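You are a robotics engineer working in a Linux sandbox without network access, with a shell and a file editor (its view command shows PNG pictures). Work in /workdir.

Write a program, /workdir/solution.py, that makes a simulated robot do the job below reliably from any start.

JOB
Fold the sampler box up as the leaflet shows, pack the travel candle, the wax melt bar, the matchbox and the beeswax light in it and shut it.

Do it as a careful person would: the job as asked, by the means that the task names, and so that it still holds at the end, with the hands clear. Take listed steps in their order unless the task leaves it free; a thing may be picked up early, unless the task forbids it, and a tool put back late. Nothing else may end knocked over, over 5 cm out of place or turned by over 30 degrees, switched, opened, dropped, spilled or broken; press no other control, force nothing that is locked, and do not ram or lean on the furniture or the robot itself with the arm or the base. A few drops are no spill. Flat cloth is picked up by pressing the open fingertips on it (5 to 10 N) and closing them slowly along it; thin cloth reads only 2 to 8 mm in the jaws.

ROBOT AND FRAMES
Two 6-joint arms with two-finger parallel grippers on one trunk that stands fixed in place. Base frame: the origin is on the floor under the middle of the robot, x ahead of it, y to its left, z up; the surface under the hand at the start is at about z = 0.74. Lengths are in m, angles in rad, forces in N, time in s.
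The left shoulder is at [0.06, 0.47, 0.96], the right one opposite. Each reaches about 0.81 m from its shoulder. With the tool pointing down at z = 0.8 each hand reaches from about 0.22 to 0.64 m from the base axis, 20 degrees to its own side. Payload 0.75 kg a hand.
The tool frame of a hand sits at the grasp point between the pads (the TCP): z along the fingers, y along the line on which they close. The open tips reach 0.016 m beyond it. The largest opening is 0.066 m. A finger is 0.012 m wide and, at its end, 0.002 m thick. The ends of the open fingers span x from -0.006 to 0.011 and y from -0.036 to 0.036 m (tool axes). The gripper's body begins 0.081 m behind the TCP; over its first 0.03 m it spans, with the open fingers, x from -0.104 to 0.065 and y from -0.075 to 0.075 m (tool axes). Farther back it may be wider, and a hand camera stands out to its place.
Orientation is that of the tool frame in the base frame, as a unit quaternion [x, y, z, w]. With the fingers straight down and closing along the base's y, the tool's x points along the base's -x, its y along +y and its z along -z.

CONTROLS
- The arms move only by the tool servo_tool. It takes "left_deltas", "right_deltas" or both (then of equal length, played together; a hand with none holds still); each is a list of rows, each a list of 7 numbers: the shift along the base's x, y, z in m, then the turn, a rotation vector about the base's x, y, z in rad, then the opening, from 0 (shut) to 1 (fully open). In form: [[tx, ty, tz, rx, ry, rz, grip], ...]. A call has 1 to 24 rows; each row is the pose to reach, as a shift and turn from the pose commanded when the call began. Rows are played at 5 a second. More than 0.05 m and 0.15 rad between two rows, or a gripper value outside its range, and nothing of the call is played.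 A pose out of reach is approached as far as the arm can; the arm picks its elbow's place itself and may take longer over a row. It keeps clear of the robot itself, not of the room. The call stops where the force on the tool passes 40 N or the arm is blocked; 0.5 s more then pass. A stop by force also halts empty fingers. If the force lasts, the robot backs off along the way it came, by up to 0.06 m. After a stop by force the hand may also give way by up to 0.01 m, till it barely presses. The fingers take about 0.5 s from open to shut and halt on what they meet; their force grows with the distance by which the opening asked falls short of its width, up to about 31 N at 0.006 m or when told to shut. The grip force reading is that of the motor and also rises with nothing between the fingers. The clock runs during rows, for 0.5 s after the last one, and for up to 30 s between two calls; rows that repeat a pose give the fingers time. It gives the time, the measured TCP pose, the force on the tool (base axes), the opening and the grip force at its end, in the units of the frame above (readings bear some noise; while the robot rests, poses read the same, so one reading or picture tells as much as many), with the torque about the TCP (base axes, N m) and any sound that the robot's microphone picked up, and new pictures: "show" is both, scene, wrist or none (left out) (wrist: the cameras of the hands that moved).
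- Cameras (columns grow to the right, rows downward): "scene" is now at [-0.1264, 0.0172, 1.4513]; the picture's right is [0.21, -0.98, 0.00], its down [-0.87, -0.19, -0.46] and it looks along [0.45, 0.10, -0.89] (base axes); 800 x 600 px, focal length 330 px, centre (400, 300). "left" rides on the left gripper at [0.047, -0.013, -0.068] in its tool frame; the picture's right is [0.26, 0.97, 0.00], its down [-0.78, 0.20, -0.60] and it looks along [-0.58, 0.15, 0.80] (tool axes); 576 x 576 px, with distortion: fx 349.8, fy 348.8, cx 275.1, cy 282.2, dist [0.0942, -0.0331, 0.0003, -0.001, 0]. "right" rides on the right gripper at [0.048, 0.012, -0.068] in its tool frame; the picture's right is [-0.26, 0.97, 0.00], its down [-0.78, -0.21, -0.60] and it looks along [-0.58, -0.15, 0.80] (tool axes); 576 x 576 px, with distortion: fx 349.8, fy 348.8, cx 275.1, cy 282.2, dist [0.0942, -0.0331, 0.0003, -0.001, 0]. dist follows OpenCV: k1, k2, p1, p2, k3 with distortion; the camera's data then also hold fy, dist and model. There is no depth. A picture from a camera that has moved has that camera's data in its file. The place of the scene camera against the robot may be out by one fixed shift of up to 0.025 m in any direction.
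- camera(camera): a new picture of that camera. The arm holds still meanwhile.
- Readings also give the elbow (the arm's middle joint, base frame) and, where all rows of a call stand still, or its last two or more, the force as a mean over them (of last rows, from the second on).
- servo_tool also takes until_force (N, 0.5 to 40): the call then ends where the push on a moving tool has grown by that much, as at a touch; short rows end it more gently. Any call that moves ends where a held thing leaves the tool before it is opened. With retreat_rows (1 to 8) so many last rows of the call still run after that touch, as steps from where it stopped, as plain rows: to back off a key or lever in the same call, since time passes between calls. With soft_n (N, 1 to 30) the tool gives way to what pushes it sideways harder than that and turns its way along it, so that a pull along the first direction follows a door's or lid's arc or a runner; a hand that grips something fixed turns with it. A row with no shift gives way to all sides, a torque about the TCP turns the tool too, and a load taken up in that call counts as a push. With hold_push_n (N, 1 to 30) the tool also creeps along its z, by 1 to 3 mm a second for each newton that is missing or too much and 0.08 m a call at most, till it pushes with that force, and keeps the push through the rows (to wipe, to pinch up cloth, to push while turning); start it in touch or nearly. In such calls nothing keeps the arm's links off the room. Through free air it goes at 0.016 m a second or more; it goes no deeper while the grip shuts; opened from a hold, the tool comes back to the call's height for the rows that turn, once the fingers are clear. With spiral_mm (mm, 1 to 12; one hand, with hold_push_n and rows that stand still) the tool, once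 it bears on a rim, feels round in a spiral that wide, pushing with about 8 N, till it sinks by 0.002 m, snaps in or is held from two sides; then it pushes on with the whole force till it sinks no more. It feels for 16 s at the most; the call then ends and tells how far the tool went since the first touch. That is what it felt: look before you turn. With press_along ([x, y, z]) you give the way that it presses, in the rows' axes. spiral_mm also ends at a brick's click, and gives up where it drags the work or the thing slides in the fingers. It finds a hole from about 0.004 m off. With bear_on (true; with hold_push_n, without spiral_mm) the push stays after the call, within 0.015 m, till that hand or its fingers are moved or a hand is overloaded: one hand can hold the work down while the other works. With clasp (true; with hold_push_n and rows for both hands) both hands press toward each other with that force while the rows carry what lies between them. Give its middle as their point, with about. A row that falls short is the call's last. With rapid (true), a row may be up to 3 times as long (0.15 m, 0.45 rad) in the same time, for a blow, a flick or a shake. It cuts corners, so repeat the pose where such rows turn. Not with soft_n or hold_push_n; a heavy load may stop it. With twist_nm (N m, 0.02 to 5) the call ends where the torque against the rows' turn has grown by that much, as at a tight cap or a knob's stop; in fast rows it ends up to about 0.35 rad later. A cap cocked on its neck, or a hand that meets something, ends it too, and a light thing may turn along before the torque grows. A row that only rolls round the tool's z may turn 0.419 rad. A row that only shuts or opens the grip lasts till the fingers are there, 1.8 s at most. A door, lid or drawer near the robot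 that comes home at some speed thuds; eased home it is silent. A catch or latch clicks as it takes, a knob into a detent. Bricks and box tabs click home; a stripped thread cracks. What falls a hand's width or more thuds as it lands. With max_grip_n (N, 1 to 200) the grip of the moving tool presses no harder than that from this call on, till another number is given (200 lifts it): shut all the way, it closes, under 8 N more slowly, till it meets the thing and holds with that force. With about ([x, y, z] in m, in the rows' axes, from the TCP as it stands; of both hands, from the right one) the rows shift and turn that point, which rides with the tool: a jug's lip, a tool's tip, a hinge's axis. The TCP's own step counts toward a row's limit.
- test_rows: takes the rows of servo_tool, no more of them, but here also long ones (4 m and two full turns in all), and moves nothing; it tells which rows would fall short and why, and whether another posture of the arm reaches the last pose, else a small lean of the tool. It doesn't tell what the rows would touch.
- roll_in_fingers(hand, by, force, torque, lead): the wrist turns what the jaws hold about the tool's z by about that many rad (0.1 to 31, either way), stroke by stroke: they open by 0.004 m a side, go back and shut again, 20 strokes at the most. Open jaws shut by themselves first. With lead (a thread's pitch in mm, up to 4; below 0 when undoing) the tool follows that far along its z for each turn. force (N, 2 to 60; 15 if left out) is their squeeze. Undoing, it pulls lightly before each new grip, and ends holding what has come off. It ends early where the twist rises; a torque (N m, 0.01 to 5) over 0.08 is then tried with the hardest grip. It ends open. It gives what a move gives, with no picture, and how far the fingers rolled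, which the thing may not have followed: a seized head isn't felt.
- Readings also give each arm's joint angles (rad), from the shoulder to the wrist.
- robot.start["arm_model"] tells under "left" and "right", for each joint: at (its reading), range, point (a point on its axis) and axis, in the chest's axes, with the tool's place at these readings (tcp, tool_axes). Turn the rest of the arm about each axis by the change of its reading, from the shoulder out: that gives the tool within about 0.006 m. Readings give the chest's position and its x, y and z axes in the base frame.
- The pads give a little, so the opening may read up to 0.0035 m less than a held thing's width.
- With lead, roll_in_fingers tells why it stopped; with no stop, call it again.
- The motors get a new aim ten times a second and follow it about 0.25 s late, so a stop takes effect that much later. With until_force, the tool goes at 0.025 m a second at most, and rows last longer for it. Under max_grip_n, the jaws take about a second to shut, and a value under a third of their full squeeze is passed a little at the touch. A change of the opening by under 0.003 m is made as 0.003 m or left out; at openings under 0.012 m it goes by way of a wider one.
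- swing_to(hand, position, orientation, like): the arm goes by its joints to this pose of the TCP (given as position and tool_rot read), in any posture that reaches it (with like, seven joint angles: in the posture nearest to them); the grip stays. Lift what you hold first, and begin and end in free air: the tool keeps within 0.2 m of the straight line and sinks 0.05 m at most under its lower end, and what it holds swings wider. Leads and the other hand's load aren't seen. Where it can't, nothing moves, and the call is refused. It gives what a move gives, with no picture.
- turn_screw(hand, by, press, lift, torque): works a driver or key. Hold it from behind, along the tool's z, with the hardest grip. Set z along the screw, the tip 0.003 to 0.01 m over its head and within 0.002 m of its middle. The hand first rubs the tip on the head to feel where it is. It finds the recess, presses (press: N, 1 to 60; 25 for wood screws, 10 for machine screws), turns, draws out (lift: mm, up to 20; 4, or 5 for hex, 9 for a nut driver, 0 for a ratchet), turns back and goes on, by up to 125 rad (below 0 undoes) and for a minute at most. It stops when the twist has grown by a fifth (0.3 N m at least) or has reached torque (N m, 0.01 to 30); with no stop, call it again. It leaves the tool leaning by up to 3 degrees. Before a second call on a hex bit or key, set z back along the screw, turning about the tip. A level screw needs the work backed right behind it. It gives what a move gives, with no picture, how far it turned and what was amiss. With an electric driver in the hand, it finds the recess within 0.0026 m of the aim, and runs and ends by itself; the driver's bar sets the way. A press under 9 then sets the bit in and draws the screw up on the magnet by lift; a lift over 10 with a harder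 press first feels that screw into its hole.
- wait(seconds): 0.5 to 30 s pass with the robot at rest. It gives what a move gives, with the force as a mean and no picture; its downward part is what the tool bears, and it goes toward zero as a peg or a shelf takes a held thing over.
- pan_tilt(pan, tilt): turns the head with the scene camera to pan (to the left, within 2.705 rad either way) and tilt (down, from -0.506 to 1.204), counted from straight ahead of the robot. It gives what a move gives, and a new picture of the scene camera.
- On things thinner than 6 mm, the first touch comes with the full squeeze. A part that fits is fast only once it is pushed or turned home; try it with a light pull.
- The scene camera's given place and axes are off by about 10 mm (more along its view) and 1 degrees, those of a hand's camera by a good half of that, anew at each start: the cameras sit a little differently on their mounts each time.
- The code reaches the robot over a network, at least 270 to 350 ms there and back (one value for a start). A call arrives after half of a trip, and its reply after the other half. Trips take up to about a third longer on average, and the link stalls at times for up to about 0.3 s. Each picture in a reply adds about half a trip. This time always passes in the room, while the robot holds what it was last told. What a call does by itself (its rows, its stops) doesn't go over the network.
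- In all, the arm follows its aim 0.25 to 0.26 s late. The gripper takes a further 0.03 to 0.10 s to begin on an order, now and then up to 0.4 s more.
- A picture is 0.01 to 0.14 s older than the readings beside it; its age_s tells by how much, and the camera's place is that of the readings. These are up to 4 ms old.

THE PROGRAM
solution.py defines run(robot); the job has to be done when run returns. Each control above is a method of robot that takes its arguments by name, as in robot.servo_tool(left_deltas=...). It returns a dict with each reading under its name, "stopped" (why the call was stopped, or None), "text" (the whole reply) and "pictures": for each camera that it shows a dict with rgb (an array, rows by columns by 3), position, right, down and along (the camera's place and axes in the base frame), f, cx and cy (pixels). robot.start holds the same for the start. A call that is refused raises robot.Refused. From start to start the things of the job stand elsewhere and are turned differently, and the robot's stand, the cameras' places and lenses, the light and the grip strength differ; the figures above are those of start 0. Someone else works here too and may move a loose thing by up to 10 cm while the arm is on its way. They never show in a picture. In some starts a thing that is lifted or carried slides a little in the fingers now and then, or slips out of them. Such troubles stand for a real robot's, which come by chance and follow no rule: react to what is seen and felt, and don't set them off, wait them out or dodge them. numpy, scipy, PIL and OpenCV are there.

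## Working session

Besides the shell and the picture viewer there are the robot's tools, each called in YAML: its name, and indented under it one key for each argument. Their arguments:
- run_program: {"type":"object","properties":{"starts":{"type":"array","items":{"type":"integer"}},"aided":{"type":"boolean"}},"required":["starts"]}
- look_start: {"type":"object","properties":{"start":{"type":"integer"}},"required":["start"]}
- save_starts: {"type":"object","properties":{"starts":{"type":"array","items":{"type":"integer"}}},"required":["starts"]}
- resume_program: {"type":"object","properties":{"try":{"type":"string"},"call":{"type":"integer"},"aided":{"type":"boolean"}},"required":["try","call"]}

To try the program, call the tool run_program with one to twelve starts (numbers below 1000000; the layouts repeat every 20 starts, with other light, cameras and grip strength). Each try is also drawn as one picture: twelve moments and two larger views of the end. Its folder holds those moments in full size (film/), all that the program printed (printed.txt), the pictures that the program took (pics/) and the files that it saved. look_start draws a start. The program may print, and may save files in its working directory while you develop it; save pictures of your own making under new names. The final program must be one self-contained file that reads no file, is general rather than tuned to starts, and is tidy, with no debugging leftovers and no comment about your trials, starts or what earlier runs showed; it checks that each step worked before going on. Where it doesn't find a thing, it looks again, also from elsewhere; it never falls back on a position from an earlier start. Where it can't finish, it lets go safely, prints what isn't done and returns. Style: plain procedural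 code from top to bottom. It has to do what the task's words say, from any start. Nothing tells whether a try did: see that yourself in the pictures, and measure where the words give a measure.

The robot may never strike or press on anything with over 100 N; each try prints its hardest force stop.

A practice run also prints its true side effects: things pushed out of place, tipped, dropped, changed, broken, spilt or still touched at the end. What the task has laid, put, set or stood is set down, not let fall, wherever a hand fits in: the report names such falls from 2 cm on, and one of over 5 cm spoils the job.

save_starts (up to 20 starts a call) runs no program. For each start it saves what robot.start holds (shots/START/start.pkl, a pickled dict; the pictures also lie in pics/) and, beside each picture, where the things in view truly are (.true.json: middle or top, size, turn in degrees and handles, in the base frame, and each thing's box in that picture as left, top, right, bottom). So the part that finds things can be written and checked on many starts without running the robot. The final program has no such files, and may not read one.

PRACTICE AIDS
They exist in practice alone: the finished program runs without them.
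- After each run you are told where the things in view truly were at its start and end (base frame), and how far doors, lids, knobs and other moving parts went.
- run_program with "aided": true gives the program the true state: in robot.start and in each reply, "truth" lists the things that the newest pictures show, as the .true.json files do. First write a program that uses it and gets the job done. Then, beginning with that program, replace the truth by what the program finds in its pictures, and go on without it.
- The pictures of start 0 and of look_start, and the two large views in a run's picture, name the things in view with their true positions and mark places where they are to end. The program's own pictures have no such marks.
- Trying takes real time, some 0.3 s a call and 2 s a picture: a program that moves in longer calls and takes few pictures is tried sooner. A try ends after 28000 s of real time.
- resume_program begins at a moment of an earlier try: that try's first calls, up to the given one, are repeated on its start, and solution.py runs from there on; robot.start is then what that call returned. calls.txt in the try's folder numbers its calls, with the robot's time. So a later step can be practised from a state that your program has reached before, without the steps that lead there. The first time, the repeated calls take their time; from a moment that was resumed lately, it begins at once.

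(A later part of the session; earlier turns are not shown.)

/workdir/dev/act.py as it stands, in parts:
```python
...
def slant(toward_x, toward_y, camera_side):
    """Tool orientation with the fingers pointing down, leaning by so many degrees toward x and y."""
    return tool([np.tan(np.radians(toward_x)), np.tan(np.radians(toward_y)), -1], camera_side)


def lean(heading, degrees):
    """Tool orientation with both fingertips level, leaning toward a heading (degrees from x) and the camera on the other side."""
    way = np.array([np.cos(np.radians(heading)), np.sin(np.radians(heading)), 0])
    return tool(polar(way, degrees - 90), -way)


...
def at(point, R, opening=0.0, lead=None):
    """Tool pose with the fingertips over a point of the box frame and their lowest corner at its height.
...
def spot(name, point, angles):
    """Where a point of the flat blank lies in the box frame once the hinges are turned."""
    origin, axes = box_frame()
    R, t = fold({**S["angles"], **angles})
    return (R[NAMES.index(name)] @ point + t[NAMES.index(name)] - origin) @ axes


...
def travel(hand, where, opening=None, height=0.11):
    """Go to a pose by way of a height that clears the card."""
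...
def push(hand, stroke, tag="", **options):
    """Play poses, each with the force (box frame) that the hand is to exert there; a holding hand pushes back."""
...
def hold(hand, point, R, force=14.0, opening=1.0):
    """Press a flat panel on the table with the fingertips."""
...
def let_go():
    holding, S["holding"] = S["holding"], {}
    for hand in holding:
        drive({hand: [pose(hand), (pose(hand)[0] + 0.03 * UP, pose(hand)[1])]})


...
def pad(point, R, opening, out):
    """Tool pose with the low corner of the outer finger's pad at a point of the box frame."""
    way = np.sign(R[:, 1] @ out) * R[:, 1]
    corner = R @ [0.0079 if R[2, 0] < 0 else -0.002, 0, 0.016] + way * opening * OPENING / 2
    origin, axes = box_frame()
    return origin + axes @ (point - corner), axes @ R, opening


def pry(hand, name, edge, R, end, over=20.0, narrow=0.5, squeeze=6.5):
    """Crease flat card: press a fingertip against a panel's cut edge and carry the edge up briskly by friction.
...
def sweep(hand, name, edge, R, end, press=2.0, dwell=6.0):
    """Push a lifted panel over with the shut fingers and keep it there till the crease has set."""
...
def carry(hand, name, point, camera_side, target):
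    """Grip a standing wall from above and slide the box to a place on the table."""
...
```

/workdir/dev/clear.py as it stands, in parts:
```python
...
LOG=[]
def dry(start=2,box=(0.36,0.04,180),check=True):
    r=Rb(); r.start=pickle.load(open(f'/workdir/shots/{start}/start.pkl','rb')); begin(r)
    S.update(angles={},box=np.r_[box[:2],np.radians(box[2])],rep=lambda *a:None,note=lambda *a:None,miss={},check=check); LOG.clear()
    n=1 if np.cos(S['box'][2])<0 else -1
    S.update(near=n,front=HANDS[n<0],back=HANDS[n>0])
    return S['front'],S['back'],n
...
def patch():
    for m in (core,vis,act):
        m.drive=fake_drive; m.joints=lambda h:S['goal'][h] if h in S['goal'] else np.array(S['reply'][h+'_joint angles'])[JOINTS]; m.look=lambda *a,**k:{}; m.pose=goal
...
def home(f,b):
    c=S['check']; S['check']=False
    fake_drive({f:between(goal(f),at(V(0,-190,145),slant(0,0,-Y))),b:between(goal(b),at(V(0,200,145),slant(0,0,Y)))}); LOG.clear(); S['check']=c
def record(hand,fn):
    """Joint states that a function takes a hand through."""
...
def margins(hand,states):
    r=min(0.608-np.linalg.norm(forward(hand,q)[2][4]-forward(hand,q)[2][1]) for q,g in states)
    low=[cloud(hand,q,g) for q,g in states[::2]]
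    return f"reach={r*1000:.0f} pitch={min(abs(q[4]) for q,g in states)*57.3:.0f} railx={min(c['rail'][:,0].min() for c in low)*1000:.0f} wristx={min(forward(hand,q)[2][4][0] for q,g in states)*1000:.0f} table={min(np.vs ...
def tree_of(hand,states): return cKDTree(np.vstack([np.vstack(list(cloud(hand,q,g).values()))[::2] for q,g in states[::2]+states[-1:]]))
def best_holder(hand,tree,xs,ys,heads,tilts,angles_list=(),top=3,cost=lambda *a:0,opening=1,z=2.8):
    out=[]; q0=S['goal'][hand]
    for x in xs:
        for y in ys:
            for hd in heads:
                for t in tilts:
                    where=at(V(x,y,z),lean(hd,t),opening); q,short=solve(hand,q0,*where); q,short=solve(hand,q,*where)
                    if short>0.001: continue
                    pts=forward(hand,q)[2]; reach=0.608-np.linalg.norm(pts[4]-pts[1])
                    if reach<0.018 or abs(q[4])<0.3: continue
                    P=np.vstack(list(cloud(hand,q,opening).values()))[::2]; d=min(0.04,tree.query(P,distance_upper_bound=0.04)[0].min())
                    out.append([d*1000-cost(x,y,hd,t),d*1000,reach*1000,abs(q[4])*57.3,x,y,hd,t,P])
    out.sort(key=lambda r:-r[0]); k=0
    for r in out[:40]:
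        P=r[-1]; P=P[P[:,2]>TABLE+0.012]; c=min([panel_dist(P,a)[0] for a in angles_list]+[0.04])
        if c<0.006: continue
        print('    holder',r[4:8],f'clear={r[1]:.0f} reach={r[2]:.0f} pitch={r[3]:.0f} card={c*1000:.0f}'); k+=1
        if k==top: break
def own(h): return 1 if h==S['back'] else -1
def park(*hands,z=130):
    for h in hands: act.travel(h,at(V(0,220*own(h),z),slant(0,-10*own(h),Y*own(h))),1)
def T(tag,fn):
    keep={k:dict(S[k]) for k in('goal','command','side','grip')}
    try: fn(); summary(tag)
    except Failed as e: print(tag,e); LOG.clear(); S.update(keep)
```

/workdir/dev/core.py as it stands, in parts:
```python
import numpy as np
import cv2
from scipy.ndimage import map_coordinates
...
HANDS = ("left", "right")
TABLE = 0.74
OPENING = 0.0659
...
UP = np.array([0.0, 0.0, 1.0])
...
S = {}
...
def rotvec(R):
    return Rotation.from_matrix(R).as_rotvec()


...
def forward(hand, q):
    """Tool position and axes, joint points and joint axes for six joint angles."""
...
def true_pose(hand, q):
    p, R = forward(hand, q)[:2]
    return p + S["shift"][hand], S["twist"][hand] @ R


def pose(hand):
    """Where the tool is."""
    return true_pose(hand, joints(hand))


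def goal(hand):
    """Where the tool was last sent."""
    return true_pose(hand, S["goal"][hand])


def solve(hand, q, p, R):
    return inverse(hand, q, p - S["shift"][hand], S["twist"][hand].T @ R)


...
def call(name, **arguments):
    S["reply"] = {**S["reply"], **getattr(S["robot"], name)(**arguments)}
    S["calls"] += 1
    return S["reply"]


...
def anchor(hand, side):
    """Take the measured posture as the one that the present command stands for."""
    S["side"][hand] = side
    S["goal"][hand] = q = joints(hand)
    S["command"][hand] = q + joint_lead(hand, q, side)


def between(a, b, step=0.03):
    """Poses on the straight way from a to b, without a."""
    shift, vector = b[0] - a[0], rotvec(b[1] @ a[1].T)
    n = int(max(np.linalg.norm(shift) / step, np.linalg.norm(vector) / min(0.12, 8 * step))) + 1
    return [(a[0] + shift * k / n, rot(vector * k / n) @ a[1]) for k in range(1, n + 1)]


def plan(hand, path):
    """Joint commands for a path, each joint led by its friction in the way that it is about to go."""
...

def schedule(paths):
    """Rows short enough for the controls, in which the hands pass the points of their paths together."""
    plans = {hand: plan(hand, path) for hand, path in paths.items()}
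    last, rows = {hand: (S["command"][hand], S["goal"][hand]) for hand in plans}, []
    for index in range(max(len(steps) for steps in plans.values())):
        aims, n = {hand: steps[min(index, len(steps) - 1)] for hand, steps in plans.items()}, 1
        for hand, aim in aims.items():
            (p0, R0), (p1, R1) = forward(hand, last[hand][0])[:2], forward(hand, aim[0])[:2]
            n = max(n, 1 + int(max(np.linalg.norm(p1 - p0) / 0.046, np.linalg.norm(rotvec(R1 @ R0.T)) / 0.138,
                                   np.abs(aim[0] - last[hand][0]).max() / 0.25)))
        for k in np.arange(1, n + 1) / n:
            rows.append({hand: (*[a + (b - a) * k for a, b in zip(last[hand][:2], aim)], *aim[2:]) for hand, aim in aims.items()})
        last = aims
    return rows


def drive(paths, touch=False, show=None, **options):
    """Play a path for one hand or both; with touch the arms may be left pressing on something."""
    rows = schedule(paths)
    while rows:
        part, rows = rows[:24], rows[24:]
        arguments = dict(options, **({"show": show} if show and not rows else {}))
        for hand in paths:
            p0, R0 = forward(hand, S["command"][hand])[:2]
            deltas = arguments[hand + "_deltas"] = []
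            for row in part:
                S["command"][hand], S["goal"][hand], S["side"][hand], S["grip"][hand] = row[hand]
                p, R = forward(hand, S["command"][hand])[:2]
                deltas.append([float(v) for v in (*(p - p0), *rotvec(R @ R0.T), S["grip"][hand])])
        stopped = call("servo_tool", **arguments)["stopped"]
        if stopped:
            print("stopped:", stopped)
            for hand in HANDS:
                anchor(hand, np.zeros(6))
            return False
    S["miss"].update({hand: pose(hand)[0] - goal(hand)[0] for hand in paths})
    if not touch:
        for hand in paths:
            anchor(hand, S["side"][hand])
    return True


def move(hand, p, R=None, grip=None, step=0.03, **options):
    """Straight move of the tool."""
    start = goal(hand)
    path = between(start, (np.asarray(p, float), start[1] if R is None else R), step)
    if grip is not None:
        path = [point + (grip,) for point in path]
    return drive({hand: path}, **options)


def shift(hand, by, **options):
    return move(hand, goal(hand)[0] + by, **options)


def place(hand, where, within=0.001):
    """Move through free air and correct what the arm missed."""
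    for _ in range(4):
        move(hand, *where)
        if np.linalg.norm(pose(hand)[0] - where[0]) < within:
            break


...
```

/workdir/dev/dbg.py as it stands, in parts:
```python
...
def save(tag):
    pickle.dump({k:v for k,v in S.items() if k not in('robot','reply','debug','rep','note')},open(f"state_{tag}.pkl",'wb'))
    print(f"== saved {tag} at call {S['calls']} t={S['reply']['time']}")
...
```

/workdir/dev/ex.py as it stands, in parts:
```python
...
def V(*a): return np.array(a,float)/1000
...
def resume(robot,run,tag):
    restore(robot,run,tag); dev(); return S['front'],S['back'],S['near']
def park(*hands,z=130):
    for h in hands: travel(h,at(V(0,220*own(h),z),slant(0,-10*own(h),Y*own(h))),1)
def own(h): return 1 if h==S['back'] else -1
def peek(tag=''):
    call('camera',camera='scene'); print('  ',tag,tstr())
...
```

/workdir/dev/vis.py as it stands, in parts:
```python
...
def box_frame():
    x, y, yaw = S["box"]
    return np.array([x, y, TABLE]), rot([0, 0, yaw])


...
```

View /workdir/runs/067_start2/film.png

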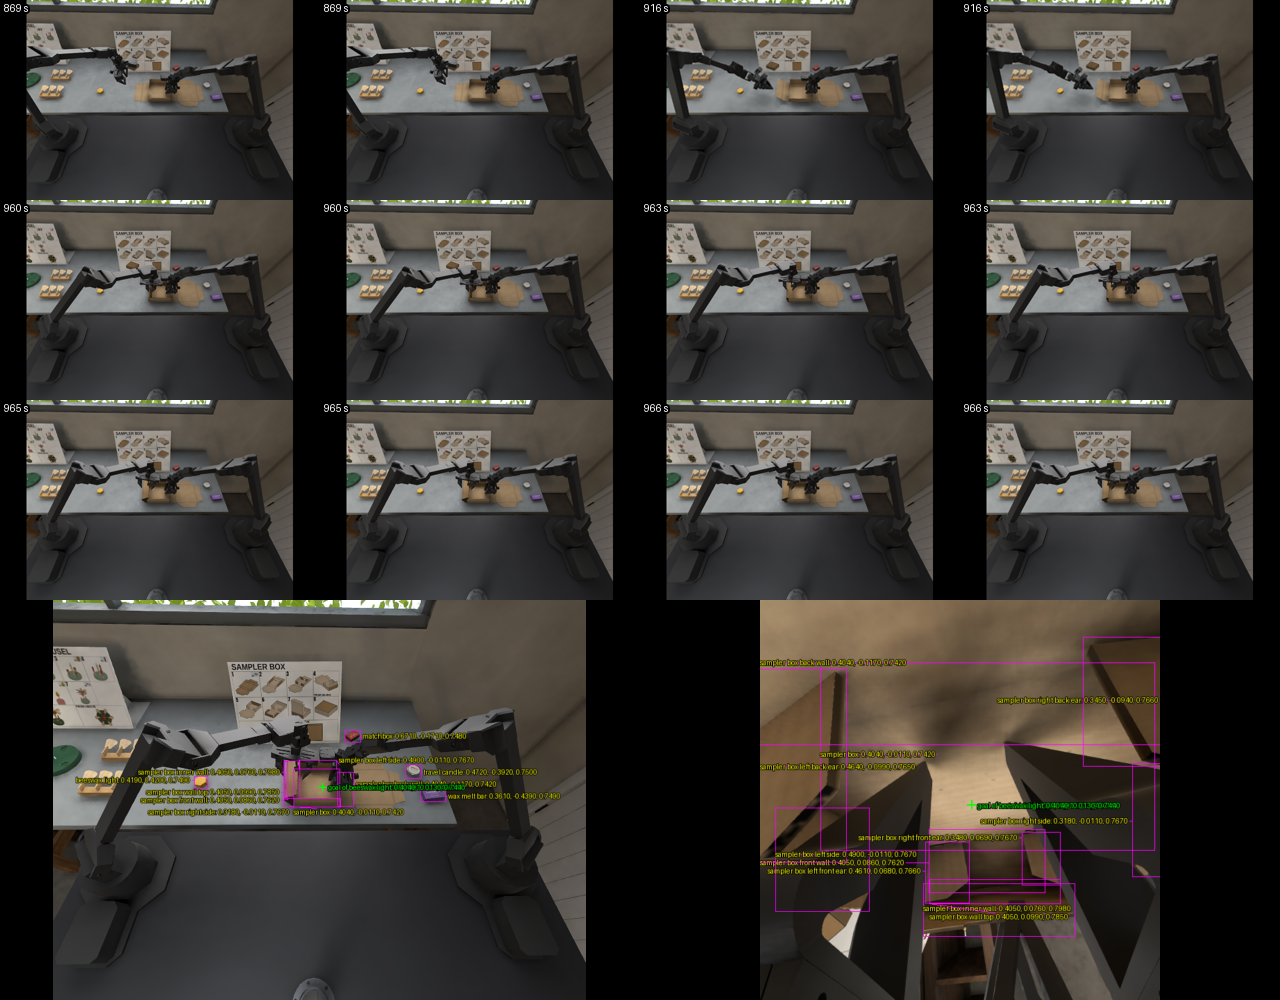

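```bash
cd /workdir; python3 - <<'E'
import re
s=open('dev/core.py').read()
s=s.replace('import numpy as np\n','import re\n\nimport numpy as np\n',1)
old=s[s.index('def drive('):s.index('def move(')]
new='''def drive(paths, touch=False, show=None, **options):
    """Play a path for one hand or both; with touch the arms may be left pressing on something.

    Returns whether it ran to its end. Card that slides from between the fingers does not end a path with touch."""
    rows = schedule(paths)
    while rows:
        part = rows[:24]
        arguments = dict(options, **({"show": show} if show and len(rows) <= 24 else {}))
        for hand in paths:
            p0, R0 = forward(hand, S["command"][hand])[:2]
            deltas = arguments[hand + "_deltas"] = []
            for row in part:
                S["command"][hand], S["goal"][hand], S["side"][hand], S["grip"][hand] = row[hand]
                p, R = forward(hand, S["command"][hand])[:2]
                deltas.append([float(v) for v in (*(p - p0), *rotvec(R @ R0.T), S["grip"][hand])])
        stopped = call("servo_tool", **arguments)["stopped"]
        S["heard"] = S.get("heard", "") + S["reply"]["text"]
        if not stopped:
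            rows = rows[24:]
            continue
        print("stopped:", stopped[:70])
        for hand in HANDS:
            anchor(hand, np.zeros(6))
        row = re.search(r"row (\\d+).*held thing", stopped)
        if not (touch and row):
            return False
        rows = rows[min(int(row[1]), len(part)) - 1:]
        rows = bridge({hand: (S["command"][hand], S["goal"][hand]) for hand in paths}, rows[0]) + rows[1:]
    S["miss"].update({hand: pose(hand)[0] - goal(hand)[0] for hand in paths})
    if not touch:
        for hand in paths:
            anchor(hand, S["side"][hand])
    return True


'''
s=s.replace(old,new)
old=s[s.index('def schedule('):s.index('def drive(')]
new='''def bridge(last, aims):
    """Rows, short enough for the controls, that lead from one set of joint commands to the next."""
    n = 1
    for hand, aim in aims.items():
        (p0, R0), (p1, R1) = forward(hand, last[hand][0])[:2], forward(hand, aim[0])[:2]
        n = max(n, 1 + int(max(np.linalg.norm(p1 - p0) / 0.046, np.linalg.norm(rotvec(R1 @ R0.T)) / 0.138,
                               np.abs(aim[0] - last[hand][0]).max() / 0.25)))
    return [{hand: (*[a + (b - a) * k for a, b in zip(last[hand][:2], aim)], *aim[2:]) for hand, aim in aims.items()}
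            for k in np.arange(1, n + 1) / n]


def schedule(paths):
    """Rows in which the hands pass the points of their paths together."""
    plans = {hand: plan(hand, path) for hand, path in paths.items()}
    last, rows = {hand: (S["command"][hand], S["goal"][hand]) for hand in plans}, []
    for index in range(max(len(steps) for steps in plans.values())):
        aims = {hand: steps[min(index, len(steps) - 1)] for hand, steps in plans.items()}
        rows, last = rows + bridge(last, aims), aims
    return rows


'''
s=s.replace(old,new)
open('dev/core.py','w').write(s)
E
cat > solution.py <<'E'
import sys; sys.path.insert(0,'/workdir/dev')
from ex import *
def roll2(hand):
    start = S["angles"]["front"]
    def behind(front, gap=0.0):
        return pad(spot("front", np.array([0, 0.015 - WALL_TOP, -gap]), {"front": front}), slant(0, 50, S["near"] * X), 1, -Y)
    def astride(lean_by, y, z):
        angle = np.radians(lean_by)
        width = (y + 0.083) / np.cos(angle) if lean_by >= 0 else (y + 0.083) * np.cos(angle) + (z - 0.051) * np.sin(angle)
        return pad(np.array([0, y, z]), slant(0, lean_by, S["near"] * X), max(0,width / OPENING), Y)
    def go(keys,force,**o): push(hand, [(astride(lean_by, y / 1000, z / 1000), force) for lean_by, y, z in keys], "roll",**o)
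    travel(hand, behind(start, 0.015)[:2], 1)
    place(hand, behind(start, 0.008)[:2], 0.002)
    push(hand, [(behind(front), 4 * k * Y) for k, front in zip(np.linspace(0, 1, 7), np.linspace(start, 90, 7))], "raised")
    go([(42, -40, 66), (33, -37, 54), (24, -36, 43)], 3 * Y - UP)
    go([(14, -39, 32), (6, -42, 21)], 2 * Y - 2 * UP)
    go([(6, -42, 21)], - 2 * UP)
    b=list(S['holding'])[0]; let_go(); shift(b,box_frame()[1]@V(0,60,60))
    go([(-2, -45, 12), (-6, -48, 6)], -3 * UP)
    go([(-6, -48, 6)]*2, -0 * UP); save('a')
    go([(-6, -56, 7),(-6, -64, 8)], 0 * UP)
    go([(-6, -72, 8),(-5, -80, 8),(-5, -83, 8),(-5, -83, 8)], 0 * UP); save('b')
    go([(-2, -83, 7),(2, -83, 6),(2, -83, 6)], -6 * UP)
    go([(2, -83, 6)]*5, -8 * UP,max_grip_n=5)
    save('c')
@guarded
def run(robot):
    f,b,n=resume(robot,'066','a'); S['quiet']=('down','dwelt','in')
    roll2(f); peek()
    p,R=pose(f); push(f,[((p,R,g),0*UP) for g in (0.2,0.25,0.3,0.3)],'rel',max_grip_n=200); peek('released')
E
```

```text
(no output)
```

resume_program:
  try: "066_start2"
  call: 408
  aided: true

```text
start 2: the program ran to its end; ended at 977 s after 21 calls; force stops 0; side effects: none; picture: runs/069_start2/film.png
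truly, at the start (base frame, m): sampler box middle [0.409, 0.002, 0.741], turned -174.0 degrees; travel candle middle [0.472, -0.392, 0.75], turned -117.0 degrees; sampler box inside top [0.409, 0.0, 0.743], turned -174.0 degrees; wax melt bar middle [0.298, -0.356, 0.749], turned -61.0 degrees; matchbox middle [0.671, -0.171, 0.748], turned 128.0 degrees; beeswax light middle [0.515, 0.232, 0.749], turned 166.0 degrees; sampler box right side middle [0.299, -0.009, 0.741], turned to 0.0 degrees (shut 90.0, open 0.0); sampler box front wall middle [0.398, 0.108, 0.741], turned to -0.0 degrees (shut 90.0, open 0.0); sampler box right front ear middle [0.288, 0.098, 0.741], turned to -0.0 degrees (shut 90.0, open 0.0); sampler box right lid wing middle [0.33, -0.218, 0.741], turned to 0.0 degrees (shut 90.0, open 0.0); sampler box wall top middle [0.396, 0.135, 0.741], turned to -0.0 degrees (shut 90.0, open 0.0); sampler box lid middle [0.43, -0.204, 0.741], turned to 0.0 degrees (shut 90.0, open 0.0); sampler box inner wall middle [0.393, 0.163, 0.741], turned to 0.0 degrees (shut 90.0, open 0.0); sampler box right back ear middle [0.31, -0.114, 0.741], turned to 0.0 degrees (shut 90.0, open 0.0); sampler box back wall middle [0.42, -0.104, 0.741], turned to -0.0 degrees (shut 90.0, open 0.0); sampler box lid flap middle [0.44, -0.3, 0.741], turned to 0.0 degrees (shut 90.0, open 0.0)
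truly, at the end (base frame, m): sampler box middle [0.417, -0.022, 0.741], turned 179.0 degrees; travel candle middle [0.472, -0.392, 0.75], turned -117.0 degrees; sampler box inside top [0.417, -0.024, 0.743], turned 179.0 degrees; wax melt bar middle [0.361, -0.439, 0.749], turned -84.0 degrees; beeswax light middle [0.419, 0.42, 0.749], turned 166.0 degrees; sampler box inner wall middle [0.418, 0.053, 0.767], turned to 97.8 degrees (shut 90.0, open 0.0); sampler box front wall middle [0.418, 0.06, 0.766], turned to 89.5 degrees (shut 90.0, open 0.0); sampler box wall top middle [0.418, 0.057, 0.791], turned to 81.3 degrees (shut 90.0, open 0.0); sampler box right back ear middle [0.356, -0.104, 0.766], turned to 79.7 degrees (shut 90.0, open 0.0); sampler box back wall middle [0.415, -0.128, 0.741], turned to -0.0 degrees (shut 90.0, open 0.0); sampler box right side middle [0.33, -0.02, 0.766], turned to 90.5 degrees (shut 90.0, open 0.0); sampler box left back ear middle [0.474, -0.104, 0.765], turned to 85.3 degrees (shut 90.0, open 0.0); sampler box left side middle [0.503, -0.024, 0.766], turned to 91.5 degrees (shut 90.0, open 0.0); sampler box lid middle [0.413, -0.229, 0.741], turned to -0.0 degrees (shut 90.0, open 0.0); sampler box right lid wing middle [0.312, -0.23, 0.742], turned to 0.1 degrees (shut 90.0, open 0.0); sampler box left lid wing middle [0.514, -0.234, 0.742], turned to 0.2 degrees (shut 90.0, open 0.0)
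truly, parts that move: sampler box right side turns from 90 (shut) to 0 (open) degrees: 0 at the start, 0 to 90.6 on the way, 90.5 at the end; sampler box front wall turns from 90 (shut) to 0 (open) degrees: -0 at the start, -0 to 90.5 on the way, 89.5 at the end; sampler box right front ear turns from 90 (shut) to 0 (open) degrees: -0 at the start, -0 to 90 on the way, 89.6 at the end; sampler box right lid wing turns from 90 (shut) to 0 (open) degrees: 0 at the start, 0 to 0.1 on the way, 0.1 at the end; sampler box wall top turns from 90 (shut) to 0 (open) degrees: -0 at the start, -0 to 98.4 on the way, 81.3 at the end; sampler box lid turns from 90 (shut) to 0 (open) degrees: 0 at the start, 0 to 0 on the way, -0 at the end; sampler box inner wall turns from 90 (shut) to 0 (open) degrees: 0 at the start, 0 to 108.9 on the way, 97.8 at the end; sampler box right back ear turns from 90 (shut) to 0 (open) degrees: 0 at the start, 0 to 80.4 on the way, 79.7 at the end
#414 raised l tip=(6.7 -57.9 63.4) miss=(-3.8 -5.4 -1.8) F=(4 -8 2) w=66.0  TRUE front=90 fear+=90 box=(414 -26 0) 179
#415 roll l tip=(7.1 -57.0 36.0) miss=(-4.0 -5.5 2.0) F=(5 -10 5) w=52.0  TRUE top=82 inner=18 box=(414 -26 0) 179
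#416 roll l tip=(6.6 -60.5 21.9) miss=(-4.2 -3.1 4.9) F=(3 -7 6) w=42.8  TRUE top=98 inner=31 box=(414 -26 0) 179
#417 roll l tip=(8.4 -62.4 17.9) miss=(2.3 1.7 2.6) F=(-3 5 2) w=41.5  TRUE inner=37 box=(414 -26 0) 179
#420 roll l tip=(7.0 -69.1 7.1) miss=(-0.0 0.1 4.2) F=(7 -8 3) w=37.7  TRUE inner=45 box=(415 -21 0) 179
#421 roll l tip=(6.5 -69.8 9.4) miss=(1.4 -2.1 1.3) F=(1 -2 -4) w=38.1  TRUE  box=(415 -20 2) 179 tilt=1
== saved a at call 421 t=963.4
stopped: stopped in row 3 (left hand): the held thing left the tool; the comman
#423 roll l tip=(4.5 -76.3 12.8) miss=(-0.5 -0.7 3.6) F=(2 -1 -2) w=23.5  TRUE front=88 top=84 inner=80 box=(417 -21 2) 179 tilt=1
#424 roll l tip=(4.6 -81.2 10.8) miss=(-0.2 3.5 2.7) F=(-7 10 1) w=9.2  TRUE top=71 inner=109 box=(417 -23 0) 179
== saved b at call 424 t=969.2
#425 roll l tip=(4.4 -81.0 10.1) miss=(-3.9 6.4 14.0) F=(-6 7 8) w=8.2  TRUE top=73 inner=107 box=(417 -23 3) 179 tilt=2
#426 roll l tip=(6.0 -82.3 3.7) miss=(-3.6 6.5 10.9) F=(-5 5 16) w=9.2 ['heard: click, click'] TRUE top=81 inner=99 box=(417 -21 1) 179
== saved c at call 426 t=973.4
    TRUE  box=(417 -21 1) 179
#428 rel l tip=(5.0 -78.7 3.9) miss=(-0.9 3.5 0.2) F=(-5 5 -3) w=19.7  TRUE  box=(417 -22 0) 179
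   released TRUE  box=(417 -22 0) 179
== saved z at call 429 t=976.0
```

```bash
cd /workdir; grep -l wing dev/t*.py runs/*/solution.py; cat dev/t12.py dev/t13.py dev/t14.py dev/t15.py dev/t17.py | cut -c1-260; for r in 047 048 049 050; do echo == $r; cat runs/${r}_*/solution.py | cut -c1-260; done
```

```text
dev/t16.py
runs/032_start2/solution.py
runs/033_start2/solution.py
runs/034_start2/solution.py
runs/035_start2/solution.py
runs/041_start2/solution.py
runs/042_start2/solution.py
runs/051_start2/solution.py
runs/064_start2/solution.py
import sys; sys.path.insert(0,'/workdir/dev')
import pickle
from core import *
np.set_printoptions(precision=2,suppress=True,linewidth=200)
class Rb: pass
for run,i in (('004_start2',2),('004_start12',12)):
  r=Rb(); r.start=pickle.load(open(f'/workdir/shots/{i}/start.pkl','rb')); begin(r)
  m,log=pickle.load(open(f'/workdir/runs/{run}/log.pkl','rb'))
  for h in HANDS:
    D=[];W=[];Js=[]
    for cmd,rep in log:
        S['reply']=rep; q=joints(h); qc=inverse(h,q,*cmd[h][:2])[0]; p,R,pts,ax=forward(h,q); J=np.vstack([np.cross(ax,p-pts).T,ax.T])
        D.append(qc-q); W.append(np.r_[rep[h+'_contact_force'],rep[h+'_moment']]); Js.append(J)
    D=np.array(D);W=np.array(W); D-=D.mean(0)
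    for wm in (1e-3,0.01,0.03,0.1,1):
        A=[]
        for J,d in zip(Js,D):
            Sg=np.diag([1,1,1,wm,wm,wm]); P=-(Sg@np.linalg.pinv(J.T@Sg,rcond=1e-9) if wm==1 else Sg@np.linalg.solve(Sg@J@J.T@Sg+1e-4*np.eye(6),Sg@J))
            A.append(np.c_[P*d,P][:3])
        A=np.vstack(A); y=W[:,:3].ravel(); s=np.linalg.lstsq(A,y,rcond=1e-6)[0]
        print(run,h,wm,s[:6],'res',np.std(A@s-y).round(2),'of',y.std().round(2))
import sys; sys.path.insert(0,'/workdir/dev')
import clear; clear.patch()
from clear import *
from act import *
def V(*a): return np.array(a,float)/1000
f,b,n=dry(); print(S['arm']['left']['range'].round(2).tolist(), S['arm']['left']['point'].round(3).tolist(),S['arm']['left']['tcp'])
for box in [(0.34,0.04,180),(0.40,0.06,180),(0.36,0.04,160),(0.40,0.04,155)]:
  for s,bl,Yl in [(1,10,-40),(1,18,-40),(-1,25,-40),(-1,35,-40)]:
    f,b,n=dry(box=box)
    try:
        travel(f,at(V(100*s,-150,100),slant(0,0,-Y)),0); hold(b,V(0,20,2.8),slant(0,-28,Y)); LOG.clear()
        R=slant(-10*s,bl,-Y); name=('side',s)
        travel(f,at(V(142*s,Yl,15),R),0)
        pry(f,name,V(0,Yl,0),SIDE_HEIGHT,R,11,4.5); sweep(f,name,V(0,Yl,0),SIDE_HEIGHT,R,140,4.5); summary(f'{box} {s} {bl}')
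    except Failed as e: print(box,s,bl,e)
import sys; sys.path.insert(0,'/workdir/dev')
import clear; from clear import *
clear.patch(); from act import *; import act
for real in (0,1):
  if real: act.pushing=lambda h,w,F,T=0:w
  for box in ((0.425,0.09,180),(0.42,0.072,182)):
    f,b,n=dry(2,box); home(f,b)
    jobs={b:(('side',n),V(136*n,-30,0),slant(-8*n,-24,Y),{('side',n):1}),f:(('side',-n),V(-136*n,-30,0),slant(8*n,24,-Y),{('side',-n):1})}
    try:
        pry(jobs,42,12); summary('pry')
        S['angles']={('side',1):15,('side',-1):15}
        sweep({b:(('side',n),V(136*n,-30,0),slant(-8*n,-24,Y)),f:(('side',-n),V(-136*n,-30,0),slant(2*n,27,-Y))},135,0.45); summary('sweep')
    except Failed as e: print(e)
import sys; sys.path.insert(0,'/workdir/dev')
import clear; from clear import *
clear.patch(); from act import *; import act
act.press_on=lambda *a,**k:None
for hp,hl in (((0,20),(-90,20)),((0,40),(-90,20)),((0,35),(-90,28)),((10,30),(-70,25)),((10,30),(-110,25))):
    f,b,n=dry(2,(0.397,0.012,178)); home(f,b)
    S['angles']={('side',n):74,('side',-n):74,**{(e+' ear',s):75 for e in('front','back') for s in(1,-1)}}
    T('hold',lambda:hold(b,V(*hp,2.8),lean(*hl)))
    T('pry',lambda:pry(f,'inner',V(0,-185.8,0),slant(0,8,X*n),{'front':70}))
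    T('roll',lambda:act.drive({f:[roll_stroke(a,0)[0] for a in range(40,91,10)]}))
    S['angles'].update(front=90,top=90,inner=90)
    T('roll',lambda:act.drive({f:[roll_stroke(90,a)[0] for a in range(0,181,10)]}))
import sys; sys.path.insert(0,'/workdir/dev')
import clear; from clear import *
clear.patch(); from act import *; import act
act.call=lambda *a,**k:None
f,b,n=dry(2,(0.415,-0.025,180),check=False); home(f,b); park(f,b)
print(np.round(S['arm'][f]['range'],2).tolist())
for L in (30,40,50,60):
  for side in (n*X,-n*X):
    for y,z in ((-198,2),(-174,2),(-140,60),(-83,70),(-57,54)):
        q=S['goal'][f]
        w=pad(V(0,y,z),slant(0,L,side),1,-Y)
        for _ in range(3): q,sh=solve(f,q,*w[:2])
        p,R,pts,ax=forward(f,q); J=np.vstack([np.cross(ax,p-pts).T,ax.T])
        print(L,side[0],y,z,np.round(q,2),'short %.3f'%sh,'gain',np.round(np.linalg.norm(np.linalg.inv(J.T)[:3],axis=0),1))
    break
== 047
import sys; sys.path.insert(0,'/workdir/dev')
from ex import *
@guarded
def run(robot):
    f,b,n=resume(robot,'046','a'); S['quiet']=('down','in'); sync()
    park(f); look(f,free=['inner']); sync()
    sweep(f,'inner',V(0,-185.8,0),slant(0,8,X*n),168); sync(); print({k:S['angles'][k] for k in('front','top','inner')})
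    park(f); look(f,free=['inner','top']); sync(); save('a')
    for k in range(3):
        rim=spot('top',V(0,-137.6,0),{'front':0}); print(rim)
        pry(f,'front',V(0,rim[1]*1000,0),slant(0,8,X*n),60,0,1); sync(); print({k:S['angles'][k] for k in('front','top','inner')})
        if S['angles']['front']>12: break
    park(f); look(f,free=['front','inner','top']); save('b')
== 048
import sys; sys.path.insert(0,'/workdir/dev')
from ex import *
@guarded
def run(robot):
    f,b,n=resume(robot,'047','b'); S['quiet']=('down','in'); sync()
    let_go(); hold(b,V(0,50,2.8),lean(-90,35),12,0.42); sync(); look(f,free=['front','inner']); sync(); save('a')
    roll(f); save('b'); peek('rolled'); print(S['reply']['text'][-300:])
== 049
import sys; sys.path.insert(0,'/workdir/dev')
from ex import *
import act
@guarded
def run(robot):
    f,b,n=resume(robot,'032','a'); S['quiet']=('down','in'); sync()
    print(S['holding'].keys()); let_go(); park(f,b); sync()
    s=n; name=('side',s)
    hold(f,V(-45*s,-5,2.8),lean(92,26),12)
    travel(b,at(V(105*s,100,80),slant(-8*s,-18,Y)),1); look(b,free=[name]); sync()
    old=act.press_on
    for secs,extra in ((30,0),(0,6),(90,3)):
        def po(hand,where,force,rounds=2,tag=''):
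            for k in range(2 if extra>4 else 1): push(hand,[(where,force-(k+1)*extra*UP)]*2,'on')
            for k in range(secs//30): call('wait',seconds=30)
            peek('held')
        act.press_on=po
        sweep(b,name,V(136*s,25,0),slant(-8*s,-18,Y),140); sync(); print(secs,extra,S['angles'][name])
        call('wait',seconds=20); sync(); print('later',S['angles'][name])
== 050
import sys; sys.path.insert(0,'/workdir/dev')
from ex import *
@guarded
def run(robot):
    f,b,n=resume(robot,'049','z'); S['quiet']=('down','in'); sync()
    s=n; name=('side',s)
    for press,dwell in ((18,4),(24,4)):
        sweep(b,name,V(136*s,25,0),slant(-8*s,-18,Y),143,press,dwell); sync(); print(press,dwell,S['angles'][name],tstr())
    park(b); let_go(); park(f); sync(); s=-n; name=('side',s)
    hold(b,V(30*n,40,2.8),lean(-80,28),10); peek('held')
    travel(f,at(V(105*s,-90,80),slant(-8*s,25,-Y)),1); look(f,free=[name]); sync()
    for press,dwell in ((22,0.5),(22,3),(22,10)):
        sweep(f,name,V(136*s,-15,0),slant(0,25,-Y),143,press,dwell); sync(); print(press,dwell,S['angles'][name],tstr())
    park(f); let_go(); park(b); sync(); print(S['angles']); save('a')
```

```bash
cd /workdir; cat > dev/t18.py <<'E'
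import sys; sys.path.insert(0,'/workdir/dev')
import clear; from clear import *
clear.patch(); from act import *; import act
act.call=lambda *a,**k:None
for start in (2,1):
  m=1 if start==2 else -1
  f,b,n=dry(start,(0.417,-0.022*m,180 if m>0 else 0)); home(f,b); park(f,b); LOG.clear()
  S['angles']={('side',n):90,('side',-n):90,**{(e+' ear',s):85 for e in('front','back') for s in(1,-1)},'front':90,'top':90,'inner':90}
  T('carry',lambda:carry(f,'front',V(0,-112,0),n*X,np.array([0.415,0.147*m,S['box'][2]])))
  park(f); LOG.clear()
  Yc=222; h,o=b,f
  for s,w,k,yy,hp in ((n,o,h,Yc-25*own(h),(-45*n,Yc+5*own(h))),(-n,h,o,Yc+15*own(h),(30*n,Yc-40*own(h)))):
    name=('wing',s); ow=own(w)
    T('hold',lambda:hold(k,V(*hp,2.8),lean(-90*own(k),27),12))
    R=slant(-8*s,(-18 if s==n else -25)*ow,ow*Y)
    T('look',lambda:travel(w,at(V(100*s,yy+75*ow,80),R),1))
    T('pry',lambda:pry(w,name,V(123.3*s,yy,0),R,{name:80}))
    S['angles'][name]=35
    T('sweep',lambda:sweep(w,name,V(123.3*s,yy,0),R if s==n else slant(0,-25*ow,ow*Y),158))
    S['angles'][name]=92
    T('park',lambda:(park(w),let_go(),park(k)))
  T('hold',lambda:hold(f,V(0,175,2.8),lean(90,30),12,0.6))
  T('pry',lambda:pry(b,'flap',V(0,324.9,0),slant(0,-8,n*X),{'flap':80}))
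  S['angles']['flap']=35
  T('sweep',lambda:sweep(b,'flap',V(0,324.9,0),slant(0,-30,n*X),158))
E
python3 dev/t18.py
```

```text
carry | 
hold | 
look | 
   z error -10.1
pry | hands=1(rail/d405)
sweep | hands=3(rail/d405) railx l=190
park | 
hold | card l=0(('back ear', 1)) hands=1(d405/d405)
look | card l=0(('back ear', 1)) hands=1(d405/finger)
   z error -19.1
pry | card l=-1(('back ear', 1)) hands=14(d405/rail)
sweep | card l=-1(('back ear', 1)) hands=14(d405/rail)
park | card l=0(('back ear', 1)) hands=0(d405/rail)
hold | card l=4(('back ear', 1)) hands=0(d405/d405) table l=32(cam)
   z error -4.2
pry | card l=-1(('back ear', 1)) hands=1(d405/rail) table l=32(cam)
sweep | card l=2(('back ear', 1)) hands=2(d405/rail) table l=32(cam)
carry | 
hold | 
look | 
   z error -10.0
pry | hands=1(d405/rail)
sweep | hands=3(d405/rail) railx r=190
park | 
hold | card r=-0(('back ear', -1)) hands=1(d405/d405)
look | card r=-0(('back ear', -1)) hands=1(finger/d405)
   z error -19.1
pry | card r=-0(('back ear', -1)) hands=14(rail/d405)
sweep | card r=-1(('back ear', -1)) hands=14(rail/d405)
park | card r=-0(('back ear', -1)) hands=0(rail/d405)
hold | card r=8(('back ear', -1)) hands=0(d405/d405) table r=32(cam)
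   z error -4.2
pry | card r=1(('back ear', -1)) hands=1(rail/d405) table r=32(cam)
sweep | card r=7(('back ear', -1)) hands=2(rail/d405) table r=32(cam)
```

```bash
cd /workdir; cat > dev/t18.py <<'E'
import sys; sys.path.insert(0,'/workdir/dev')
import clear; from clear import *
clear.patch(); from act import *; import act
act.call=lambda *a,**k:None
act.print=lambda *a,**k:None
f,b,n=dry(2,(0.415,0.147,180),check=False); home(f,b); park(f,b); LOG.clear()
S['angles']={('side',n):90,('side',-n):90,**{(e+' ear',s):85 for e in('front','back') for s in(1,-1)},'front':90,'top':90,'inner':90}
base=dict(S['angles'])
def work(w,name,edge,R,R2):
    sh=S['shift'][w].copy(); S['angles'][name]=0
    pry(w,name,edge,R,{name:80}); S['shift'][w]=sh; S['angles'][name]=35; sweep(w,name,edge,R2,158)
for w,k,name,edge,R,R2,xs,ys,heads in (
  (f,b,('wing',n),V(123.3*n,197,0),slant(-8*n,18,-Y),slant(-8*n,18,-Y),(-60,-45,-25),(227,245,262),(-110,-90,-70)),
  (f,b,('wing',n),V(123.3*n,190,0),slant(-8*n,24,-Y),slant(-8*n,24,-Y),(-60,-45,-25),(227,245,262),(-110,-90,-70)),
  (b,f,('wing',-n),V(-123.3*n,240,0),slant(8*n,-25,Y),slant(0,-25,Y),(10,30,45),(150,165,180),(70,80,90,100)),
  (b,f,'flap',V(0,324.9,0),slant(0,-8,n*X),slant(0,-30,n*X),(0,),(170,190,210),(70,90,110)),
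  (b,f,'flap',V(0,324.9,0),slant(0,-8,n*X),slant(0,-30,Y),(0,),(170,190,210),(70,90,110)),
  ):
    park(f,b); S['angles']=dict(base)
    st=record(w,lambda:work(w,name,edge,R,R2)); print(name,margins(w,st))
    park(w)
    best_holder(k,tree_of(w,st),xs,ys,heads,(10,15,20,26,32),[{**base,('wing',n):(92 if name!=('wing',n) else 0),('wing',-n):(92 if name=='flap' else 0)}],4,cost=lambda x,y,hd,t:0.3*abs(hd%180-90),opening=1 if name!='flap' else 0.7)
E
python3 dev/t18.py
```

```text
('wing', 1) reach=45 pitch=35 railx=187 wristx=252 table=61
    holder [-60, 262, -90, 32] clear=40 reach=126 pitch=40 card=9
    holder [-45, 262, -90, 32] clear=33 reach=139 pitch=38 card=9
    holder [-60, 262, -110, 32] clear=38 reach=155 pitch=25 card=9
    holder [-60, 262, -70, 32] clear=36 reach=90 pitch=57 card=9
('wing', 1) reach=69 pitch=25 railx=188 wristx=253 table=53
    holder [-60, 245, -90, 32] clear=40 reach=117 pitch=41 card=9
    holder [-60, 262, -90, 26] clear=40 reach=116 pitch=42 card=9
    holder [-60, 262, -90, 32] clear=40 reach=126 pitch=40 card=9
    holder [-60, 245, -110, 26] clear=40 reach=130 pitch=30 card=9
('wing', -1) reach=34 pitch=32 railx=339 wristx=415 table=44
    holder [30, 150, 90, 32] clear=16 reach=121 pitch=32 card=9
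    holder [30, 150, 100, 32] clear=13 reach=133 pitch=25 card=8
    holder [30, 150, 90, 26] clear=3 reach=107 pitch=36 card=9
    holder [10, 150, 90, 26] clear=3 reach=93 pitch=39 card=9
flap reach=86 pitch=34 railx=334 wristx=404 table=55
    holder [0, 170, 90, 32] clear=3 reach=86 pitch=37 card=9
    holder [0, 170, 90, 26] clear=1 reach=72 pitch=43 card=9
    holder [0, 190, 90, 26] clear=1 reach=57 pitch=45 card=9
    holder [0, 190, 90, 20] clear=1 reach=41 pitch=53 card=9
flap reach=86 pitch=33 railx=321 wristx=383 table=59
    holder [0, 170, 90, 32] clear=1 reach=86 pitch=37 card=9
    holder [0, 170, 90, 26] clear=1 reach=72 pitch=43 card=9
    holder [0, 190, 90, 26] clear=1 reach=57 pitch=45 card=9
    holder [0, 190, 90, 32] clear=1 reach=71 pitch=39 card=9
```

```bash
cd /workdir; python3 - <<'E'
s=open('dev/t18.py').read()
a=s.index('for w,k,name'); 
s=s[:a]+'''for w,k,name,edge,R,R2,xs,ys,heads in (
  (b,f,('wing',-n),V(-123.3*n,245,0),slant(8*n,-27,Y),slant(0,-27,Y),(30,40),(150,165),(90,)),
  (b,f,'flap',V(-35*n,324.9,0),slant(0,-8,n*X),slant(0,-30,n*X),(30,40),(150,165),(90,)),
  (b,f,'flap',V(-35*n,324.9,0),slant(0,-12,n*X),slant(0,-25,Y),(30,40),(150,165),(90,)),
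  (b,f,'flap',V(-20*n,324.9,0),slant(0,-12,n*X),slant(0,-35,Y),(30,40),(150,165),(90,)),
  ):
    park(f,b); S['angles']=dict(base)
    st=record(w,lambda:work(w,name,edge,R,R2)); print(name,margins(w,st))
    park(w)
    best_holder(k,tree_of(w,st),xs,ys,heads,(26,32,36),[{**base,('wing',n):(92 if name!=('wing',n) else 0),('wing',-n):(92 if name=='flap' else 0)}],4,cost=lambda x,y,hd,t:0.3*abs(hd%180-90),opening=0.5)
'''
open('dev/t18.py','w').write(s)
E
python3 dev/t18.py
```

```text
('wing', -1) reach=41 pitch=30 railx=339 wristx=415 table=41
    holder [30, 150, 90, 32] clear=16 reach=121 pitch=32 card=9
    holder [40, 150, 90, 32] clear=16 reach=128 pitch=31 card=9
    holder [30, 165, 90, 36] clear=14 reach=119 pitch=31 card=7
    holder [40, 165, 90, 36] clear=14 reach=125 pitch=29 card=6
flap reach=62 pitch=38 railx=339 wristx=415 table=55
    holder [40, 150, 90, 32] clear=15 reach=128 pitch=31 card=9
    holder [40, 165, 90, 36] clear=13 reach=125 pitch=29 card=6
    holder [30, 165, 90, 36] clear=12 reach=119 pitch=31 card=7
    holder [30, 150, 90, 32] clear=11 reach=121 pitch=32 card=9
flap reach=72 pitch=38 railx=339 wristx=415 table=67
    holder [40, 150, 90, 32] clear=16 reach=128 pitch=31 card=9
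    holder [30, 150, 90, 32] clear=15 reach=121 pitch=32 card=9
    holder [40, 165, 90, 36] clear=14 reach=125 pitch=29 card=6
    holder [30, 165, 90, 36] clear=13 reach=119 pitch=31 card=7
flap reach=83 pitch=33 railx=338 wristx=402 table=51
    holder [40, 150, 90, 32] clear=12 reach=128 pitch=31 card=9
    holder [30, 150, 90, 32] clear=10 reach=121 pitch=32 card=9
    holder [40, 165, 90, 36] clear=10 reach=125 pitch=29 card=6
    holder [30, 165, 90, 36] clear=8 reach=119 pitch=31 card=7
```

```bash
cd /workdir; python3 - <<'E'
s=open('dev/clear.py').read()
s=s.replace("where=at(V(x,y,z),lean(hd,t),opening); q,short=solve(hand,q0,*where); q,short=solve(hand,q,*where)",
"where=at(V(x,y,z),lean(hd,t),opening); q=q0\n                    for pt in between(true_pose(hand,q0),where,0.2)[2::3]+[where]: q,short=solve(hand,q,*pt)")
open('dev/clear.py','w').write(s)
s=open('dev/t18.py').read()
a=s.index('for w,k,name'); 
s=s[:a]+'''for w,k,name,edge,R,R2,xs,ys,heads in (
  (b,f,('wing',-n),V(-123.3*n,235,0),slant(8*n,-25,Y),slant(0,-25,Y),(30,50),(185,205),range(0,360,30)),
  (b,f,'flap',V(-10*n,324.9,0),slant(0,-8,n*X),slant(0,-30,n*X),(30,50),(200,215),range(0,360,30)),
  ):
    park(f,b); S['angles']=dict(base)
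    st=record(w,lambda:work(w,name,edge,R,R2)); print(name,margins(w,st))
    park(w)
    best_holder(k,tree_of(w,st),xs,ys,heads,(-25,-15,0,15,25,35),[{**base,('wing',n):0}],10,cost=lambda x,y,hd,t:0.05*x-0.1*y,opening=1)
'''
open('dev/t18.py','w').write(s)
E
time python3 dev/t18.py
```

```text
('wing', -1) reach=32 pitch=32 railx=339 wristx=415 table=44
    holder [50, 185, 330, -25] clear=17 reach=95 pitch=36 card=12
    holder [30, 185, 240, -25] clear=10 reach=42 pitch=61 card=12
    holder [50, 205, 330, -25] clear=8 reach=77 pitch=40 card=12
    holder [30, 185, 330, -15] clear=9 reach=56 pitch=52 card=10
    holder [50, 185, 0, -15] clear=10 reach=43 pitch=62 card=10
    holder [50, 185, 240, -25] clear=10 reach=55 pitch=58 card=12
    holder [30, 185, 0, -25] clear=8 reach=49 pitch=57 card=12
    holder [50, 205, 0, -15] clear=7 reach=25 pitch=67 card=10
    holder [30, 205, 0, -25] clear=5 reach=31 pitch=62 card=12
    holder [50, 185, 0, -25] clear=8 reach=57 pitch=56 card=12
flap reach=79 pitch=35 railx=336 wristx=414 table=55
    holder [30, 215, 120, 35] clear=1 reach=99 pitch=18 card=10
    holder [30, 215, 150, 35] clear=1 reach=81 pitch=32 card=10
    holder [30, 215, 330, -15] clear=1 reach=30 pitch=59 card=10
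    holder [30, 215, 120, 25] clear=1 reach=67 pitch=36 card=9
    holder [30, 215, 180, 35] clear=1 reach=31 pitch=61 card=10
    holder [30, 215, 90, 15] clear=1 reach=24 pitch=62 card=11
    holder [30, 215, 330, -25] clear=1 reach=59 pitch=43 card=12
    holder [30, 215, 90, 25] clear=1 reach=53 pitch=45 card=9
    holder [30, 215, 90, 35] clear=1 reach=78 pitch=34 card=10
    holder [30, 215, 180, 25] clear=1 reach=20 pitch=66 card=9
real	0m9.205s
user	0m9.006s
sys	0m0.117s
```

```bash
cd /workdir; python3 - <<'E'
for fn,pre in (('dev/clear.py','act.'),('dev/ex.py','')):
    s=open(fn).read()
    s=s.replace(f"    for h in hands: {pre}travel(h,at(V(0,220*own(h),z),slant(0,-10*own(h),Y*own(h))),1)",
    f"    for h in hands:\n        k=1 if h=='left' else -1; {pre}travel(h,(np.array([0.41,0.27*k,TABLE+z/1000+0.016]),slant(0,-10*k,Y*k)),1)")
    open(fn,'w').write(s)
s=open('dev/t18.py').read()
a=s.index('for w,k,name'); 
s=s[:a]+'''for w,k,name,edge,R,R2,xs,ys,heads in (
  (f,b,('wing',n),V(123.3*n,197,0),slant(-8*n,20,-Y),slant(-8*n,20,-Y),(-45,-25),(215,230,245),(-105,-90,-75)),
  (b,f,('wing',-n),V(-123.3*n,235,0),slant(8*n,-25,Y),slant(0,-25,Y),(30,50),(185,205),range(0,360,30)),
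  (b,f,'flap',V(-10*n,324.9,0),slant(0,-8,n*X),slant(0,-30,n*X),(30,50),(200,215),range(0,360,30)),
  (b,f,'flap',V(-30*n,324.9,0),slant(0,-12,n*X),slant(0,-30,n*X),(30,50),(200,215),range(0,360,30)),
  ):
    park(f,b); S['angles']=dict(base)
    st=record(w,lambda:work(w,name,edge,R,R2)); print(name,margins(w,st))
    park(w)
    best_holder(k,tree_of(w,st),xs,ys,heads,(-25,-15,0,15,25,32),[{**base,('wing',n):0}],8,cost=lambda x,y,hd,t:0.05*x-0.1*y,opening=1)
'''
open('dev/t18.py','w').write(s)
E
time python3 dev/t18.py
```

```text
('wing', 1) reach=51 pitch=32 railx=187 wristx=252 table=58
    holder [-45, 245, -105, 32] clear=25 reach=152 pitch=27 card=9
    holder [-45, 245, -75, 32] clear=25 reach=104 pitch=51 card=9
    holder [-45, 245, -90, 32] clear=22 reach=130 pitch=39 card=9
    holder [-45, 245, -105, 25] clear=21 reach=134 pitch=32 card=9
    holder [-45, 230, -105, 32] clear=19 reach=143 pitch=27 card=9
    holder [-45, 245, -105, 15] clear=13 reach=106 pitch=43 card=11
    holder [-25, 245, -90, 32] clear=14 reach=147 pitch=36 card=9
    holder [-45, 230, -105, 25] clear=14 reach=125 pitch=33 card=9
('wing', -1) reach=32 pitch=32 railx=334 wristx=410 table=44
    holder [50, 185, 330, -25] clear=37 reach=95 pitch=36 card=9
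    holder [50, 185, 270, -25] clear=36 reach=93 pitch=37 card=12
    holder [50, 185, 0, -25] clear=34 reach=57 pitch=56 card=12
    holder [30, 185, 270, -25] clear=32 reach=81 pitch=40 card=12
    holder [30, 185, 330, -25] clear=29 reach=86 pitch=37 card=12
    holder [30, 185, 0, -25] clear=26 reach=49 pitch=57 card=12
    holder [50, 205, 330, -25] clear=25 reach=77 pitch=40 card=12
    holder [50, 185, 0, -15] clear=26 reach=43 pitch=62 card=10
flap reach=79 pitch=35 railx=332 wristx=410 table=55
    holder [30, 215, 90, 32] clear=1 reach=71 pitch=37 card=9
    holder [30, 215, 270, -15] clear=1 reach=29 pitch=60 card=10
    holder [30, 215, 150, 32] clear=1 reach=74 pitch=35 card=9
    holder [30, 215, 270, -25] clear=1 reach=57 pitch=44 card=12
    holder [30, 215, 90, 25] clear=1 reach=53 pitch=45 card=9
    holder [30, 215, 120, 25] clear=1 reach=67 pitch=36 card=9
    holder [30, 215, 330, -15] clear=1 reach=30 pitch=59 card=10
    holder [30, 215, 90, 15] clear=1 reach=24 pitch=62 card=11
flap reach=76 pitch=37 railx=334 wristx=410 table=55
    holder [50, 200, 90, 32] clear=13 reach=95 pitch=33 card=9
    holder [50, 200, 180, 32] clear=10 reach=50 pitch=57 card=9
    holder [50, 200, 0, -25] clear=9 reach=43 pitch=59 card=12
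    holder [50, 200, 330, -25] clear=9 reach=81 pitch=39 card=12
    holder [50, 200, 120, 32] clear=9 reach=113 pitch=19 card=9
    holder [50, 200, 270, -25] clear=7 reach=81 pitch=39 card=12
    holder [50, 215, 180, 32] clear=6 reach=35 pitch=61 card=9
    holder [50, 200, 150, 32] clear=6 reach=96 pitch=32 card=9
real	0m13.515s
user	0m13.384s
sys	0m0.090s
```

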